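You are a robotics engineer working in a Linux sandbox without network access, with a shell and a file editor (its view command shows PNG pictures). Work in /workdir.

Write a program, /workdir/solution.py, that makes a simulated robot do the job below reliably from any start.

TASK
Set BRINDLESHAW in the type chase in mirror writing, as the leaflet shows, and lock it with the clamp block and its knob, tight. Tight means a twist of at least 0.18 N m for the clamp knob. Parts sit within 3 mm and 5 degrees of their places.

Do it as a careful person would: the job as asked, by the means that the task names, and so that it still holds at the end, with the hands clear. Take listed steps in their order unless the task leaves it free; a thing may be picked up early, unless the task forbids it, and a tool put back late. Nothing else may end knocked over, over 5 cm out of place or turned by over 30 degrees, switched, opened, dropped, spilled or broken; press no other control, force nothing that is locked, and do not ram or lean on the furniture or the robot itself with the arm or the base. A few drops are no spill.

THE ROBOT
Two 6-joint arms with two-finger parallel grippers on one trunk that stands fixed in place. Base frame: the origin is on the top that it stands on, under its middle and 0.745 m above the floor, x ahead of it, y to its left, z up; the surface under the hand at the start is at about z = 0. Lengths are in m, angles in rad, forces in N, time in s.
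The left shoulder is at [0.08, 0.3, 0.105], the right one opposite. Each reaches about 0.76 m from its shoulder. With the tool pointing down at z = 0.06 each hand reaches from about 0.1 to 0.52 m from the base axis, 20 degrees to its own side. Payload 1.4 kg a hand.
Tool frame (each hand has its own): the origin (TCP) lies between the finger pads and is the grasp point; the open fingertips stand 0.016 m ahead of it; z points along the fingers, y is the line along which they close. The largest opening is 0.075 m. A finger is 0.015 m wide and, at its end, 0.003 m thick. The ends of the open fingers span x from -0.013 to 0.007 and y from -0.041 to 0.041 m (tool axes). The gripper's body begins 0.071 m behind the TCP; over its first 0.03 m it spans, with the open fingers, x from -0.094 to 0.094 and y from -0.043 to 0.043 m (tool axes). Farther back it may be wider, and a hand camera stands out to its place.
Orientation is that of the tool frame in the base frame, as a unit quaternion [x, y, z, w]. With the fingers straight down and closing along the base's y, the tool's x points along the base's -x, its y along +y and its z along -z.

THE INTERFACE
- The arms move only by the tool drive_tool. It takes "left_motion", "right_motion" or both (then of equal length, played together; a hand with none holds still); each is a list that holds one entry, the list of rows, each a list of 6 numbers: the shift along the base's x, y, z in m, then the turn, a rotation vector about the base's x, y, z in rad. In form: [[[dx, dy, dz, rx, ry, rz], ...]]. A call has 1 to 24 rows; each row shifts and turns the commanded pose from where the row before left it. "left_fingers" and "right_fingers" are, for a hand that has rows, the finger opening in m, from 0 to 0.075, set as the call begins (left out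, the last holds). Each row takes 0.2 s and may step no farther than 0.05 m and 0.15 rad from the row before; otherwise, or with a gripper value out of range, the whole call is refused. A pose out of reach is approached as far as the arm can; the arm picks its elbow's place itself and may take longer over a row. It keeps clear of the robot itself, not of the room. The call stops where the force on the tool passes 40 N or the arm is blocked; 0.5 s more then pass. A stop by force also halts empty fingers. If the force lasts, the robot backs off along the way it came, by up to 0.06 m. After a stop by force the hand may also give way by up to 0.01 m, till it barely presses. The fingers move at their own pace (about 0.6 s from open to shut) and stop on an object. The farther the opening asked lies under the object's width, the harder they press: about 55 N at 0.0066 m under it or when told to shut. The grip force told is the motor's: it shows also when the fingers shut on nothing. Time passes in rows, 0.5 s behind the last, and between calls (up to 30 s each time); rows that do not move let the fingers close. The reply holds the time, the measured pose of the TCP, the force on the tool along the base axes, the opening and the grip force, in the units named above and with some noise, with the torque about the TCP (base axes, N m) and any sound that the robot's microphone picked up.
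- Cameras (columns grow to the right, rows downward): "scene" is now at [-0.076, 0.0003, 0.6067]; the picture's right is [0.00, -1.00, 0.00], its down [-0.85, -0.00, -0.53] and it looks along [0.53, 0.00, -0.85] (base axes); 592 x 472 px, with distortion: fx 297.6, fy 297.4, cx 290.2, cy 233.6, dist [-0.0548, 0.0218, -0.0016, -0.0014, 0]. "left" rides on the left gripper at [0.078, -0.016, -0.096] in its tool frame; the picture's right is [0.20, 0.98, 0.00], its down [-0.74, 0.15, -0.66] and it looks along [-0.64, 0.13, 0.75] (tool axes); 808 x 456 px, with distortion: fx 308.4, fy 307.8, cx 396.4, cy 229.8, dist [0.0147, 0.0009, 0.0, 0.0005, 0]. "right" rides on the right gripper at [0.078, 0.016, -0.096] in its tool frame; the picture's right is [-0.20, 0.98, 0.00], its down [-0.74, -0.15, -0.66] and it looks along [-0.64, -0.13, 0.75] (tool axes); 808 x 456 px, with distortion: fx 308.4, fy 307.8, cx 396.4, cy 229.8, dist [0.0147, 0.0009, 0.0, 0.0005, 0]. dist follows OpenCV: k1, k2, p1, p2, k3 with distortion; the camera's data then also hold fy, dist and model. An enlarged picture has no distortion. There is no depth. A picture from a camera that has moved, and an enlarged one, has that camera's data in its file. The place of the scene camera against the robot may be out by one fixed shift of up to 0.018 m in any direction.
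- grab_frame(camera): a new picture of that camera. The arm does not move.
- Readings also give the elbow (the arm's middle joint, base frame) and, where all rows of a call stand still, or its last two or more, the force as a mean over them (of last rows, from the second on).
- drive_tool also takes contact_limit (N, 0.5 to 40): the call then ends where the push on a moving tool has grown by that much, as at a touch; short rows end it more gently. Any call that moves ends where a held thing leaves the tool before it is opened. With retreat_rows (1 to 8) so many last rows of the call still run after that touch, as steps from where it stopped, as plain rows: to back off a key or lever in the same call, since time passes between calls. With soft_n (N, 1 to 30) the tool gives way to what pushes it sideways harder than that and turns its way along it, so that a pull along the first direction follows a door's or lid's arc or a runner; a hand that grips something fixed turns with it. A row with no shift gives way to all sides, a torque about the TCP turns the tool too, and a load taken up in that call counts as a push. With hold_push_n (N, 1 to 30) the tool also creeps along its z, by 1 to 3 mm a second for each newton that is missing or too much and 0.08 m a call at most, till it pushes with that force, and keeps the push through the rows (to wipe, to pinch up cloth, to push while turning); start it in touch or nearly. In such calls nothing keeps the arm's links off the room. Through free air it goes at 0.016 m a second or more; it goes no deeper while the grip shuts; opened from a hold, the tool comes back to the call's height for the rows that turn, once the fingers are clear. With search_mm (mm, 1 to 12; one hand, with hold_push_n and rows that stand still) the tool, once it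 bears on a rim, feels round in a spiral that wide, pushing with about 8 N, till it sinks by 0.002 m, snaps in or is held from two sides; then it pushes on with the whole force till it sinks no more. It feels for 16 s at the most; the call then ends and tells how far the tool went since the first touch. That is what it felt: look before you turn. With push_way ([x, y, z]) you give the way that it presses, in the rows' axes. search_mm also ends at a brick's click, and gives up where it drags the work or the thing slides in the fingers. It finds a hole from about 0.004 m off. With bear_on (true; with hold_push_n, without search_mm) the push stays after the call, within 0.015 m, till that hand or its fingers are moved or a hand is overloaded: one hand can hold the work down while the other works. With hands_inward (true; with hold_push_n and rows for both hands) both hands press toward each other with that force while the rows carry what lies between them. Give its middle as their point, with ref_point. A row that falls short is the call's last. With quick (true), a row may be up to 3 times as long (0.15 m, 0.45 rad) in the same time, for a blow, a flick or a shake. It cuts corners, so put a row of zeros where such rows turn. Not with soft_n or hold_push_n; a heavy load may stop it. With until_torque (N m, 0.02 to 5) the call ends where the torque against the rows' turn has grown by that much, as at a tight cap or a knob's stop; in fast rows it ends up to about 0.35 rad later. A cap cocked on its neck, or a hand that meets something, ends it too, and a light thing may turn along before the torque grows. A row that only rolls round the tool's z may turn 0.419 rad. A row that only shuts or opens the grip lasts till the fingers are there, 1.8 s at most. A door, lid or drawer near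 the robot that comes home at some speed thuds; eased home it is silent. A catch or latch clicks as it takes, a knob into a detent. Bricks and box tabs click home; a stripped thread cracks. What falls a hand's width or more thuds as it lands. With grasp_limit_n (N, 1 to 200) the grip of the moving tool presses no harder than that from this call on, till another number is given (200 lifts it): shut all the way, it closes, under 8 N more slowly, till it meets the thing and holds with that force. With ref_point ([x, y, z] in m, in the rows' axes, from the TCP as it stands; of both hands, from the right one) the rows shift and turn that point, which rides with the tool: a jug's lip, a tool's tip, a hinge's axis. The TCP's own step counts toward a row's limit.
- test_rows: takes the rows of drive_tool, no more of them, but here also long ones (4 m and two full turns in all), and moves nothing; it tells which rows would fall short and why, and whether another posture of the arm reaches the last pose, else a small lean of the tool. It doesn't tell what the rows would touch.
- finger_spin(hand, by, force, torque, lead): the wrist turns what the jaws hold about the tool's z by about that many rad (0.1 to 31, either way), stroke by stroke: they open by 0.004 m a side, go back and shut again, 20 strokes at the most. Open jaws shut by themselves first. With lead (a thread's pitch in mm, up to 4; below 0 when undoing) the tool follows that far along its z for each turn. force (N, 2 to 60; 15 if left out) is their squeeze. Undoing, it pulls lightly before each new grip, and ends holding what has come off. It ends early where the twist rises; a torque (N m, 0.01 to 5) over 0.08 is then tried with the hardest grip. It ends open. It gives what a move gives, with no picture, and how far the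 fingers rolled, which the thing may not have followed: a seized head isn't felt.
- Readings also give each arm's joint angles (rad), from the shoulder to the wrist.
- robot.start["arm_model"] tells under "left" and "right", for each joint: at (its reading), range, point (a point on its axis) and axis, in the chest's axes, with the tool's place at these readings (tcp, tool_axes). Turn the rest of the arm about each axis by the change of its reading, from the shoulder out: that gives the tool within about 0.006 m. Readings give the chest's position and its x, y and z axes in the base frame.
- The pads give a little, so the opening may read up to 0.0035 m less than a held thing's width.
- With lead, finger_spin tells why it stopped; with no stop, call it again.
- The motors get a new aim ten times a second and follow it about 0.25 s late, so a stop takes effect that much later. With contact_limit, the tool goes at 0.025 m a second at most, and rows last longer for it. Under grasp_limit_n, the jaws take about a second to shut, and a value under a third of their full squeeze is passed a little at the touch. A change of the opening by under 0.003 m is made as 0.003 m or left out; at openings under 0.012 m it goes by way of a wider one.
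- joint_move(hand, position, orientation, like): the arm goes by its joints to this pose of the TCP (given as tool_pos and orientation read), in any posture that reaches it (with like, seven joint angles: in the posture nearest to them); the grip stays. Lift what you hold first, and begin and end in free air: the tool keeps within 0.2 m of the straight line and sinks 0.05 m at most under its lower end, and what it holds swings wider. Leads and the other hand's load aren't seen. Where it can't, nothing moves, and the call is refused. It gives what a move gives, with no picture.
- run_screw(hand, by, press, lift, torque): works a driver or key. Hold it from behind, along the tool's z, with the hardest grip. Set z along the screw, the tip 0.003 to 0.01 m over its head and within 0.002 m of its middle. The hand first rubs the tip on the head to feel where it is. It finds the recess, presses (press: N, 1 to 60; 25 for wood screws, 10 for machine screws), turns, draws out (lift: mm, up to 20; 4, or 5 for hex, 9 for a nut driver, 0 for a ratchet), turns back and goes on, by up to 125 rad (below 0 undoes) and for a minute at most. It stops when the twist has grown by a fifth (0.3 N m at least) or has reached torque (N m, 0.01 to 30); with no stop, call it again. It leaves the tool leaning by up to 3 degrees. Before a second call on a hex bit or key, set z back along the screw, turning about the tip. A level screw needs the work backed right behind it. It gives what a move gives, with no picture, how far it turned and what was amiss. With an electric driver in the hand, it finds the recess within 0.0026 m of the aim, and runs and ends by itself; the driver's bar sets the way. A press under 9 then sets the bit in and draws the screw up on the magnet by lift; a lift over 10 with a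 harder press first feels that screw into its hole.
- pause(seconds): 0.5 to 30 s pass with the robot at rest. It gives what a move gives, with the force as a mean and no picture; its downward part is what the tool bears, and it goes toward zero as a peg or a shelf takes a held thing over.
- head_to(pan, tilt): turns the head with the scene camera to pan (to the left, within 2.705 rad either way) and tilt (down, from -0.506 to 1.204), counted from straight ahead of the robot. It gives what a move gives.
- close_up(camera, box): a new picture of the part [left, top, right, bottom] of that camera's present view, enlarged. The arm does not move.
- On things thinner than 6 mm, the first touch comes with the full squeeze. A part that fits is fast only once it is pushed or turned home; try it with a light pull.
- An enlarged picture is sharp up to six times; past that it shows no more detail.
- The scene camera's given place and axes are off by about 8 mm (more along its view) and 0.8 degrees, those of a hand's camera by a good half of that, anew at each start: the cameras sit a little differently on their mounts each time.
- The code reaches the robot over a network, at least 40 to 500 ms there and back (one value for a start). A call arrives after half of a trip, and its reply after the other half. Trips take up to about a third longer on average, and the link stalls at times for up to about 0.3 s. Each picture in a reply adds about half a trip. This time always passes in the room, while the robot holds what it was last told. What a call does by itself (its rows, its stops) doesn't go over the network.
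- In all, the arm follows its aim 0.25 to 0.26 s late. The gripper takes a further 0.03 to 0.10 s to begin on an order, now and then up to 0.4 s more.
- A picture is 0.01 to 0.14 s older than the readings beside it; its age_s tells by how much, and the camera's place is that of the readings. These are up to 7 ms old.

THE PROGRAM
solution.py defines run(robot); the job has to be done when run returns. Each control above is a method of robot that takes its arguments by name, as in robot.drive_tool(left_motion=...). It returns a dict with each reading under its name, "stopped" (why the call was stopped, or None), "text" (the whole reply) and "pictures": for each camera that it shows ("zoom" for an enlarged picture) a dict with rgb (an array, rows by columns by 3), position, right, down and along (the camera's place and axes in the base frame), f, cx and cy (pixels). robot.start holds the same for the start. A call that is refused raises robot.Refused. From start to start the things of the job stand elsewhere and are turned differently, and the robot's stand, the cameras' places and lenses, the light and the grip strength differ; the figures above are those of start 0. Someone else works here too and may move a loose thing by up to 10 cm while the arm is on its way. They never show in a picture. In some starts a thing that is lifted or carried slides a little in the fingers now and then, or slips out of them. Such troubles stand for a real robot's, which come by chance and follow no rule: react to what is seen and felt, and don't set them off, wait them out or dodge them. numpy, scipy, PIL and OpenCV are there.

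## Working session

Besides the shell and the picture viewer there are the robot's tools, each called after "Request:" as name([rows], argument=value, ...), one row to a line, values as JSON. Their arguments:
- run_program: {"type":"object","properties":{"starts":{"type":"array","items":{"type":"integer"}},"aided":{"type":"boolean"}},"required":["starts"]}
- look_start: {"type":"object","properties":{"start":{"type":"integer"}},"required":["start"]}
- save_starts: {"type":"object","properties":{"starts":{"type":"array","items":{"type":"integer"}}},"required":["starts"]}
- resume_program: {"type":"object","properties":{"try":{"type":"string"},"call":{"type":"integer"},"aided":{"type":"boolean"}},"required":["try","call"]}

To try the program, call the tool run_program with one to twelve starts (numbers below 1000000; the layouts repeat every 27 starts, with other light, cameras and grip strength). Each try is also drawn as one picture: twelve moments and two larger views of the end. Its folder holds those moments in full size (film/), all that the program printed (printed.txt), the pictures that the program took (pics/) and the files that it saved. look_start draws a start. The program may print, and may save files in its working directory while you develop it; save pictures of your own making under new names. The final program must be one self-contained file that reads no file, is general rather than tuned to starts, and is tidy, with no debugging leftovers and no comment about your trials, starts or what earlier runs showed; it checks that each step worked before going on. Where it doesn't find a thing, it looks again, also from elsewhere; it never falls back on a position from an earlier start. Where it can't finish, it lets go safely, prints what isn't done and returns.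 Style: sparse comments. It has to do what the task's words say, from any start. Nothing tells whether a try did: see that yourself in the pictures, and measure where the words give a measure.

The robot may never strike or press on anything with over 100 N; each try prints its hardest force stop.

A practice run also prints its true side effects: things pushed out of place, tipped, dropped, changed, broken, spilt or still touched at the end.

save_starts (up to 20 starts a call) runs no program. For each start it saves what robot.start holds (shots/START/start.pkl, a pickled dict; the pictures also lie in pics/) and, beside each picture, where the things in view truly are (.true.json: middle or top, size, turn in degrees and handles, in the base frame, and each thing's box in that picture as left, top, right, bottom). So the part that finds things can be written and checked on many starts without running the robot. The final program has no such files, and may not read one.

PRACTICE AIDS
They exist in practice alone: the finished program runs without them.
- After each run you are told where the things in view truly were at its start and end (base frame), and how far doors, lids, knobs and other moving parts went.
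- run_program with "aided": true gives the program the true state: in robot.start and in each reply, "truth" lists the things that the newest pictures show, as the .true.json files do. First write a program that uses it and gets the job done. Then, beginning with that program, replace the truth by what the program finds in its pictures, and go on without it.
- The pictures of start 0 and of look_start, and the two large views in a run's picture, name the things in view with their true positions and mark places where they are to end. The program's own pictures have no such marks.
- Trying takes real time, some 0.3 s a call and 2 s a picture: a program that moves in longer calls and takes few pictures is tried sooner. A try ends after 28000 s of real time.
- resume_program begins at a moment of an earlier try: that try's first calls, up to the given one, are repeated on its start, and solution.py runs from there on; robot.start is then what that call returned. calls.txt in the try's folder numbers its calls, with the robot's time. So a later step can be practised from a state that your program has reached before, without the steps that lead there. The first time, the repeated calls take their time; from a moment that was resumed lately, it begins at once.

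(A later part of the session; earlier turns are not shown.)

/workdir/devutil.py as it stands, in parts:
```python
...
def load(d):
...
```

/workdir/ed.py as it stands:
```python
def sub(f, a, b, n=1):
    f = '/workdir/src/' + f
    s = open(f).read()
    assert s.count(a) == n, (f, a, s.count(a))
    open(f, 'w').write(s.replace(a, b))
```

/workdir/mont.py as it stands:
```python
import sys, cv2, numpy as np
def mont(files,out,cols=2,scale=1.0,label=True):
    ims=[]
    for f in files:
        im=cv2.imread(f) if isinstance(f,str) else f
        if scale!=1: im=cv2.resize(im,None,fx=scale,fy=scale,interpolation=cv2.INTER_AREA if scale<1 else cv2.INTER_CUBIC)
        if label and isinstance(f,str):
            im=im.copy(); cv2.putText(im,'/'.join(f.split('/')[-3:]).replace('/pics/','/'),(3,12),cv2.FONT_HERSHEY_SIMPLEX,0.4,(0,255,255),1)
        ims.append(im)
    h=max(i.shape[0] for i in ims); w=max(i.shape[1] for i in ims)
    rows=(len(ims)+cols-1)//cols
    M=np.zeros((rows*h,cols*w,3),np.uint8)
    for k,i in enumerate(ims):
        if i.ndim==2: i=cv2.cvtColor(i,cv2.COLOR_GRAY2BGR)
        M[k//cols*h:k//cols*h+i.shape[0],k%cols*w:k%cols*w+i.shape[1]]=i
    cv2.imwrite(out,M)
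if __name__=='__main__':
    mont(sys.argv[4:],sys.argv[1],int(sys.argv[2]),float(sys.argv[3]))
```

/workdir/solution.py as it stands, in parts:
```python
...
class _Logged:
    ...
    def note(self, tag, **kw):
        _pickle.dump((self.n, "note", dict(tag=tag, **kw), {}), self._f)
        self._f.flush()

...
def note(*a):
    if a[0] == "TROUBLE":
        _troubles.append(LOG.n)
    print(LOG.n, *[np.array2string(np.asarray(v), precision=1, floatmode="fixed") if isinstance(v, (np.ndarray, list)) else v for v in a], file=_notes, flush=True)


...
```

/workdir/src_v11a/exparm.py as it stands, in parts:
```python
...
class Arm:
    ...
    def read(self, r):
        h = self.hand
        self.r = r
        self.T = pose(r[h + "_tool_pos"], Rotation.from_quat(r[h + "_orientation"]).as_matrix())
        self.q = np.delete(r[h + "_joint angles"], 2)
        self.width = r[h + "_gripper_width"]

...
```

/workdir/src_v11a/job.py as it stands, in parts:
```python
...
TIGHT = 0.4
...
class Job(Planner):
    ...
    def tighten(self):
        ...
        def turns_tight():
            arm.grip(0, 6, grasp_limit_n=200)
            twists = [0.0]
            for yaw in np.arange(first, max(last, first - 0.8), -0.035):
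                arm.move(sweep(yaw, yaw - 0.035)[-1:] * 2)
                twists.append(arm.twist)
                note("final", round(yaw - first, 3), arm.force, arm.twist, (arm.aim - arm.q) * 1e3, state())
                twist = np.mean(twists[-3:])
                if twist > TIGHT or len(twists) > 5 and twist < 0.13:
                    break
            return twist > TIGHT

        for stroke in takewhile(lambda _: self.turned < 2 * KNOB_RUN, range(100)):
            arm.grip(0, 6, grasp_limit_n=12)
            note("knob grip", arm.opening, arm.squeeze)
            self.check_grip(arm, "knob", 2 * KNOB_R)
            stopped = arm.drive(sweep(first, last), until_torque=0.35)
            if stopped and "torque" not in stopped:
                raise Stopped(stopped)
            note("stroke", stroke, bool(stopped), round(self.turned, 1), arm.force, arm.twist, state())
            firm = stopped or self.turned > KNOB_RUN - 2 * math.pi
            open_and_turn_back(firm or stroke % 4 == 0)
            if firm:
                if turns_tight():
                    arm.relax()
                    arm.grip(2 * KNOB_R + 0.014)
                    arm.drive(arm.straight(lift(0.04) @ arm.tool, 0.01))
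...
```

View /workdir/runs/043_start237/film.png

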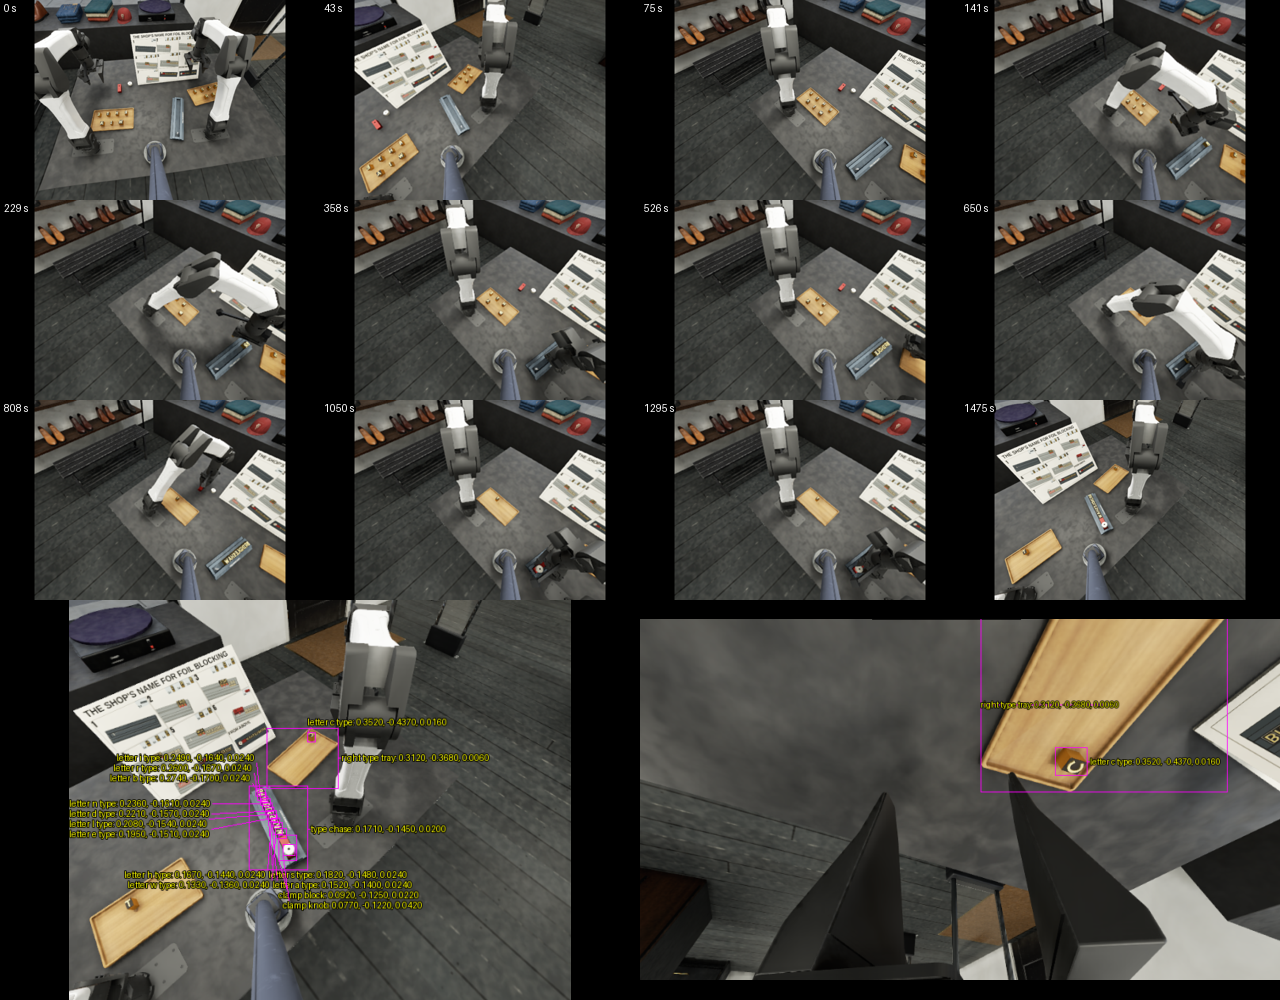

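```bash
cd /workdir && awk '$1>=636 && $1<=700' runs/043_start221/notes.txt | grep -vE "settle|route" | cut -c1-200; echo; awk '$1>=748 && $1<=815' runs/043_start232/notes.txt | grep -vE "settle|route" | cut -c1-200
```

```text
637 knob [260.3 196.3  32.0] miss [ 1.0 -1.7 -0.6  0.4 -0.3  0.3]
638 knob grip 0.0265 8.6
639 stroke 15 False 36.4 [ 0.2 -1.7  1.3] 0.11 [(-134.0, [0.169, 0.123, 0.02]), (-88.0, [0.237, 0.193, 0.042])]
642 follow knob 0.74 0.74 82 [ 0.8  0.2  0.9  0.2 -0.3 -1.7]
642    truth knob [ -2.5  23.4  -1.0 -97.5] 
642 knob [260.3 196.3  32.0] miss [-0.5  0.3  0.3  0.0 -0.3  0.7]
644 final 0.0 [-2.2 -0.6  0.0] 0.13 [ -3.5   9.0 -10.8   7.4  -4.1 -18.0] [(-134.0, [0.169, 0.123, 0.02]), (-88.0, [0.237, 0.193, 0.042])]
645 final -0.035 [-1.7  0.9  0.5] 0.12 [ -3.4   9.5 -11.1   9.5  -3.7 -16.7] [(-134.0, [0.169, 0.123, 0.02]), (-88.0, [0.237, 0.193, 0.042])]
646 final -0.07 [-1.9  0.3 -1.1] -0.01 [ -4.3  10.3 -10.5  10.9  -1.6  -8.1] [(-134.0, [0.169, 0.123, 0.02]), (-88.0, [0.237, 0.193, 0.042])]
647 final -0.105 [ 0.7 -0.4  0.2] 0.14 [ -1.5   5.9  -6.9   7.7  -0.8 -19.8] [(-134.0, [0.169, 0.123, 0.02]), (-89.0, [0.237, 0.193, 0.042])]
648 final -0.14 [-1.3 -1.1  0.3] 0.21 [  2.3   5.2  -6.3   6.2   1.2 -30.9] [(-134.0, [0.169, 0.123, 0.02]), (-89.0, [0.237, 0.193, 0.042])]
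650 knob [260.3 196.3  31.9] miss [-1.2 -0.8  0.1  0.2 -0.4  0.5]
651 knob grip 0.0275 13.0
652 STOPPED stopped in row 22 (left hand): the held thing left the tool; the commanded pose is now the measured one [-18.1  -2.4  16.1 -12.3 119.6 -55.2]
652 TROUBLE Stopped('stopped in row 22 (left hand): the held thing left the tool; the commanded pose is now the measured one')
655 SET knob [ -2.3   1.6  -1.2   0.1   0.1 -52.9]
656 reset aim True [-1.1  0.6 -0.8 -0.5 -2.6 -1.1]
659 follow knob 0.76 0.8 82 [ 0.0 -0.3  0.0 -0.5  0.0 -0.1]
659    truth knob [ -2.9  23.3  -1.0 -95.6] 
662 follow knob 0.8 0.8 82 [-0.3  0.2 -1.0  0.0  0.2  1.4]
662    truth knob [ -2.9  23.2  -1.2 -94.1] 
663 at grasp [ 0.6 -0.9 -0.5  0.1  0.3 -0.1] [-0.1 -0.7 -2.5  2.7  0.8  3.2]
664 knob grip 0.0279 10.2
665 STOPPED stopped in row 22 (left hand): the held thing left the tool; the commanded pose is now the measured one [-15.6  -7.7  18.7 -11.6 108.0 -59.6]
665 TROUBLE Stopped('stopped in row 22 (left hand): the held thing left the tool; the commanded pose is now the measured one')
668 SET knob [ -1.9   1.8  -1.3   0.1   0.1 -51.5]
669 reset aim True [-2.2 -1.1 -0.9 -0.2 -3.5 -4.1]
672 follow knob 0.98 0.98 82 [-0.5 -0.1 -0.6 -0.2  0.2 -2.4]
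672    truth knob [ -6.5  22.4  -1.2 -87.7] 
675 follow knob 0.99 0.99 81 [ 0.4  0.8  0.0  0.1  0.1 -0.5]
675    truth knob [ -6.4  22.3  -1.2 -88.1] 
676 at grasp [-0.0  0.3 -0.7 -0.0  0.1 -0.3] [-0.7  0.7 -3.3  1.9  0.8  0.6]
677 knob grip 0.0286 11.9
678 STOPPED stopped in row 23 (left hand): the held thing left the tool; the commanded pose is now the measured one [-18.0   7.4   7.6 -25.0 111.3   0.2]
678 TROUBLE Stopped('stopped in row 23 (left hand): the held thing left the tool; the commanded pose is now the measured one')
681 SET knob [ -1.7   1.7  -1.4   0.1   0.1 -54.5]
682 reset aim True [ 0.6 -0.7  0.2 -0.2 -2.6 -2.0]
685 follow knob 0.98 0.97 81 [-0.2 -0.2 -0.3 -0.1  0.0 -0.1]
685    truth knob [ -6.4  22.3  -1.3 -88.2] 
687 follow knob 0.99 0.99 81 [ 0.2  0.7  0.1  0.1 -0.0 -0.3]
687    truth knob [ -6.3  22.3  -1.2 -88.5] 
689 follow knob 0.99 0.99 81 [-0.0 -0.0  0.0 -0.0  0.1  0.0]
689    truth knob [ -6.3  22.2  -1.2 -88.4] 
690 at grasp [-0.5  0.2 -0.4 -0.0 -0.1  0.1] [-0.4 -1.2 -2.5  1.5  0.9 -0.3]
691 knob grip 0.0286 12.6
692 stroke 0 False 38.8 [ 2.0 -0.7 -0.4] 0.16 [(-134.0, [0.169, 0.124, 0.02]), (-100.0, [0.237, 0.193, 0.042])]
695 follow knob 0.95 0.94 81 [-0.3 -0.4  0.3  0.1  0.0 -0.4]
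695    truth knob [ -6.9  22.2  -1.5 -87.9] 
695 knob [260.1 196.0  31.5] miss [-0.2  0.2  0.3  0.1  0.3  0.2]
697 final 0.0 [-3.1  1.6  0.5] 0.23 [  6.9   3.5  -8.2  -1.2   5.7 -33.2] [(-134.0, [0.169, 0.124, 0.02]), (-100.0, [0.237, 0.193, 0.042])]
698 final -0.035 [-1.0 -0.1 -0.5] 0.37 [ 12.0   4.0  -9.1  -0.2   7.2 -53.1] [(-134.0, [0.169, 0.124, 0.02]), (-100.0, [0.237, 0.193, 0.042])]
699 final -0.07 [-1.8  0.2 -0.6] 0.42 [ 11.2   4.9  -9.5   1.0   5.8 -56.7] [(-134.0, [0.169, 0.124, 0.02]), (-102.0, [0.237, 0.193, 0.042])]
700 final -0.105 [ 0.1 -0.7 -0.9] 0.4 [ 12.5  -0.3  -5.2  -1.6   7.8 -51.9] [(-134.0, [0.169, 0.124, 0.02]), (-102.0, [0.237, 0.193, 0.042])]

750 follow knob 0.99 0.99 82 [-0.1  0.2  0.1  0.0  0.0  0.3]
750    truth knob [ 12.0   8.1  -1.1 -73.6] 
750 knob [222.2 -77.8  31.9] miss [ 0.2 -0.2  0.7  0.5 -0.1  0.0]
752 final 0.0 [-0.5 -2.2  1.0] 0.23 [ -3.8  14.8 -20.8  11.9  -3.2  25.4] [(-96.0, [0.225, -0.178, 0.02]), (129.0, [0.236, -0.082, 0.042])]
753 final -0.035 [-1.0 -2.4 -0.6] 0.3 [ -5.7  10.5 -16.4   7.4  -4.5  34.5] [(-96.0, [0.225, -0.178, 0.02]), (129.0, [0.236, -0.082, 0.042])]
754 final -0.07 [-0.3 -2.9 -0.2] 0.25 [ -5.6   7.3 -13.0   5.5  -4.6  29.6] [(-96.0, [0.225, -0.178, 0.02]), (129.0, [0.236, -0.082, 0.042])]
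755 final -0.105 [-0.4 -2.1  0.4] 0.16 [ -5.3   9.8 -16.0   8.1  -6.0  27.8] [(-96.0, [0.225, -0.178, 0.02]), (129.0, [0.236, -0.082, 0.042])]
756 final -0.14 [ 0.7 -2.0  0.0] 0.14 [ -3.1   9.3 -15.4   6.9  -4.1  23.2] [(-96.0, [0.225, -0.178, 0.02]), (129.0, [0.236, -0.082, 0.042])]
757 final -0.175 [-0.1 -1.9  0.3] 0.11 [ -3.3  11.1 -15.6  10.0  -4.5  19.2] [(-96.0, [0.225, -0.178, 0.02]), (129.0, [0.236, -0.082, 0.042])]
758 final -0.21 [-1.3 -0.9 -0.5] -0.08 [  0.4  10.2 -14.3  10.7  -3.8   0.1] [(-96.0, [0.225, -0.178, 0.02]), (129.0, [0.236, -0.082, 0.042])]
760 knob [222.2 -77.8  31.9] miss [ 0.7 -1.1  1.6  0.4  0.1  0.4]
761 knob grip 0.0283 13.5
762 STOPPED stopped in row 14 (right hand): the held thing left the tool; the commanded pose is now the measured one [ -36.3 -140.9  155.6   25.1  -54.8  886.9]
762 TROUBLE Stopped('stopped in row 14 (right hand): the held thing left the tool; the commanded pose is now the measured one')
765 SET knob [ -2.8   0.1  -0.8   0.3  -0.8 150.9]
766 reset aim True [-0.9  0.7  0.8 -1.5 -0.1 -0.9]
768 follow knob 0.98 0.98 82 [-0.3  0.0 -0.9  0.2  0.1 -1.6]
768    truth knob [ 11.8   8.2  -1.3 -74.3] 
771 follow knob 0.99 0.99 82 [ 0.1 -0.0 -0.1 -0.1 -0.0 -0.0]
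771    truth knob [ 11.8   8.3  -1.3 -74.4] 
772 at grasp [-0.6  0.4 -0.0 -0.1  0.1  0.1] [ 1.1  0.6 -0.9 -0.2  1.8 -1.9]
773 knob grip 0.0284 11.0
774 STOPPED stopped in row 14 (right hand): the held thing left the tool; the commanded pose is now the measured one [ -34.5 -147.7  162.1   29.3  -54.8  890.2]
774 TROUBLE Stopped('stopped in row 14 (right hand): the held thing left the tool; the commanded pose is now the measured one')
777 SET knob [ -2.9   0.2  -0.9   0.3  -0.7 149.1]
778 reset aim True [ 0.1 -0.3  2.2 -3.3  1.4 -0.0]
780 follow knob 0.98 0.98 81 [ 0.1  0.3 -0.8  0.1  0.1 -1.0]
780    truth knob [ 11.7   8.4  -1.3 -74.5] 
783 follow knob 0.99 0.99 81 [-0.1 -0.1  0.2 -0.0 -0.0  0.0]
783    truth knob [ 11.7   8.5  -1.3 -74.5] 
784 at grasp [ 0.1  0.5  0.0 -0.3  0.1 -0.0] [ 1.9 -0.3 -1.7  1.7  2.3 -0.9]
785 knob grip 0.0283 10.7
786 STOPPED stopped in row 14 (right hand): the held thing left the tool; the commanded pose is now the measured one [ -24.4 -146.5  166.8   28.3  -66.1  905.3]
786 TROUBLE Stopped('stopped in row 14 (right hand): the held thing left the tool; the commanded pose is now the measured one')
789 SET knob [ -2.9   0.1  -1.0   0.3  -0.7 148.0]
790 reset aim True [-0.8 -0.4  1.8 -2.9  1.3 -0.9]
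792 follow knob 0.98 0.98 81 [-0.1  0.3 -0.6  0.1  0.1 -0.5]
792    truth knob [ 10.8   9.3  -1.3 -74.0] 
795 follow knob 0.99 0.99 81 [ 0.1 -0.5  0.4 -0.1 -0.0 -0.1]
795    truth knob [ 10.8   9.2  -1.3 -74.2] 
798 follow knob 0.99 0.99 81 [-0.0  0.2 -0.2 -0.1  0.1  0.1]
798    truth knob [ 10.8   9.2  -1.3 -74.1] 
801 follow knob 0.99 0.99 81 [ 0.2 -0.1  0.2  0.0 -0.0 -0.1]
801    truth knob [ 10.8   9.2  -1.3 -74.2] 
802 at grasp [ 0.1 -0.1  0.6  0.1  0.1 -0.0] [ 1.7  0.1 -0.6 -1.8  2.1  1.6]
803 knob grip 0.0284 11.3
804 STOPPED stopped in row 17 (right hand): the held thing left the tool; the commanded pose is now the measured one [  -1.3 -107.7  119.7   22.8  -86.2  629.4]
804 TROUBLE Stopped('stopped in row 17 (right hand): the held thing left the tool; the commanded pose is now the measured one')
807 SET knob [ -3.0   0.1  -1.0   0.3  -0.7 147.2]
808 reset aim True [-1.6  0.4  0.8 -1.2 -0.1 -1.6]
810 follow knob 0.98 0.98 81 [ 0.4  0.1 -0.3  0.1  0.0 -0.1]
810    truth knob [ 10.8   9.2  -1.3 -74.3] 
813 follow knob 0.98 0.98 81 [-0.2 -0.3  0.1 -0.1 -0.0 -0.1]
813    truth knob [ 10.8   9.2  -1.3 -74.3] 
```

```bash
cd /workdir && cat an58.py; python3 - <<'EOF'
import sys
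exec(open('dev.py').read())
for d,h,lo,hi in (('runs/043_start232','right',744,763),('runs/043_start232','right',815,860),('runs/043_start221','left',637,653)):
    print(d)
    for n,name,args,r in load(d):
        if lo<=n<=hi and name=='drive_tool':
            k=[t for t in r.get('truth') or [] if 'knob' in t['name']]
            q=r[h+'_joint angles']
            print(n,round(r['t'],1),len(args[h+'_motion'][0]),{k:v for k,v in args.items() if 'motion' not in k},'w',r[h+'_gripper_width'],'F',r[h+'_grip_force'],'tq',r[h+'_ft_torque'],'q6',q[-1],k and (k[0]['yaw'],k[0]['foot_top_z']),r['stopped'] and r['stopped'][:60])
EOF
```

```text
import pickle,sys
d=sys.argv[1]; ns=set(map(int,sys.argv[2:]))
with open(d+'/log.pkl','rb') as f:
    while True:
        try: n,name,args,r=pickle.load(f)
        except Exception: break
        if n in ns and name!='note': print(n,name,{k:v for k,v in args.items() if 'motion' not in k},'\n',r['text'][:900],'\n')
runs/043_start232
744 1266.7 23 {} w 0.0434 F 0.1 tq [0.0, -0.03, -0.03] q6 -0.386 (-125.0, [0.033, 0.051]) None
745 1267.8 2 {} w 0.0434 F 0.1 tq [0.0, 0.01, -0.04] q6 -0.387 (-125.0, [0.033, 0.051]) None
746 1271.3 6 {'grasp_limit_n': 12, 'right_fingers': 0.0} w 0.0263 F 13.9 tq [-0.09, 0.1, -0.05] q6 -0.389 (-125.0, [0.033, 0.051]) None
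747 1278.6 23 {'until_torque': 0.35} w 0.0281 F 10.4 tq [0.02, -0.14, 0.14] q6 1.646 (129.0, [0.033, 0.051]) None
748 1280.0 2 {'right_fingers': 0.043000000000000003} w 0.043 F 0.0 tq [-0.06, 0.0, 0.05] q6 1.663 (129.0, [0.033, 0.051]) None
749 1285.3 23 {} w 0.043 F 0.1 tq [-0.02, -0.03, -0.05] q6 -0.387 (129.0, [0.033, 0.051]) None
751 1287.8 6 {'grasp_limit_n': 200, 'right_fingers': 0.0} w 0.0275 F 50.2 tq [-0.03, 0.24, -0.06] q6 -0.386 (129.0, [0.033, 0.051]) None
752 1288.9 2 {} w 0.0275 F 50.2 tq [0.03, 0.0, 0.23] q6 -0.382 (129.0, [0.033, 0.051]) None
753 1290.0 2 {} w 0.0275 F 49.9 tq [-0.02, 0.08, 0.3] q6 -0.361 (129.0, [0.033, 0.051]) None
754 1291.1 2 {} w 0.0274 F 50.3 tq [0.01, 0.32, 0.25] q6 -0.326 (129.0, [0.033, 0.051]) None
755 1292.2 2 {} w 0.0272 F 50.0 tq [0.08, 0.27, 0.16] q6 -0.293 (129.0, [0.033, 0.051]) None
756 1293.3 2 {} w 0.027 F 49.9 tq [-0.02, 0.26, 0.14] q6 -0.258 (129.0, [0.033, 0.051]) None
757 1294.4 2 {} w 0.0266 F 50.1 tq [-0.02, 0.05, 0.11] q6 -0.223 (129.0, [0.033, 0.051]) None
758 1295.5 2 {} w 0.0261 F 49.0 tq [-0.01, 0.21, -0.08] q6 -0.176 (129.0, [0.033, 0.051]) None
759 1296.9 2 {'right_fingers': 0.043000000000000003} w 0.043 F 0.2 tq [0.0, 0.01, 0.01] q6 -0.175 (129.0, [0.033, 0.051]) None
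760 1298.6 5 {} w 0.043 F 0.1 tq [-0.01, 0.01, -0.02] q6 -0.387 (129.0, [0.033, 0.051]) None
761 1301.5 6 {'grasp_limit_n': 12, 'right_fingers': 0.0} w 0.0283 F 13.5 tq [-0.02, 0.13, -0.04] q6 -0.387 (129.0, [0.033, 0.051]) None
762 1306.2 23 {'until_torque': 0.35} w 0.0173 F 2.8 tq [-0.02, -0.04, 0.09] q6 0.773 (128.0, [0.033, 0.051]) stopped in row 14 (right hand): the held thing left the toolTraceback (most recent call last):
  File "<stdin>", line 9, in <module>
KeyError: 'right_motion'
```

```bash
cd /workdir && cat > p201.py <<'EOF'
from ed import sub
sub('job.py', """            twists = [0.0]
            for yaw in np.arange(first, max(last, first - 0.8), -0.035):
""", """            twists = [0.0, 0.0]
            for yaw in np.arange(first, max(last, first - 1), -0.035):
""")
sub('job.py', """                twist = np.mean(twists[-3:])
                if twist > TIGHT or len(twists) > 5 and twist < 0.13:
                    break
            return twist > TIGHT
""", """                if np.mean(twists[-3:]) > TIGHT:
                    return True
            return False
""")
sub('job.py', """            if stopped and "torque" not in stopped:
""", """            # A knob that has come down on the block either stops the hand or slips between the fingers.
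            if stopped and "torque" not in stopped and "left the tool" not in stopped:
""")
sub('job.py', """note("final", round(yaw - first, 3), arm.force, arm.twist,""", """note("final", round(yaw - first, 3), arm.force, arm.twist, arm.opening,""")
EOF
python3 p201.py && ./build.sh plan.py job.py && cp solution.py sol_dev044.py && grep -c . solution.py
```

```text
2061
```

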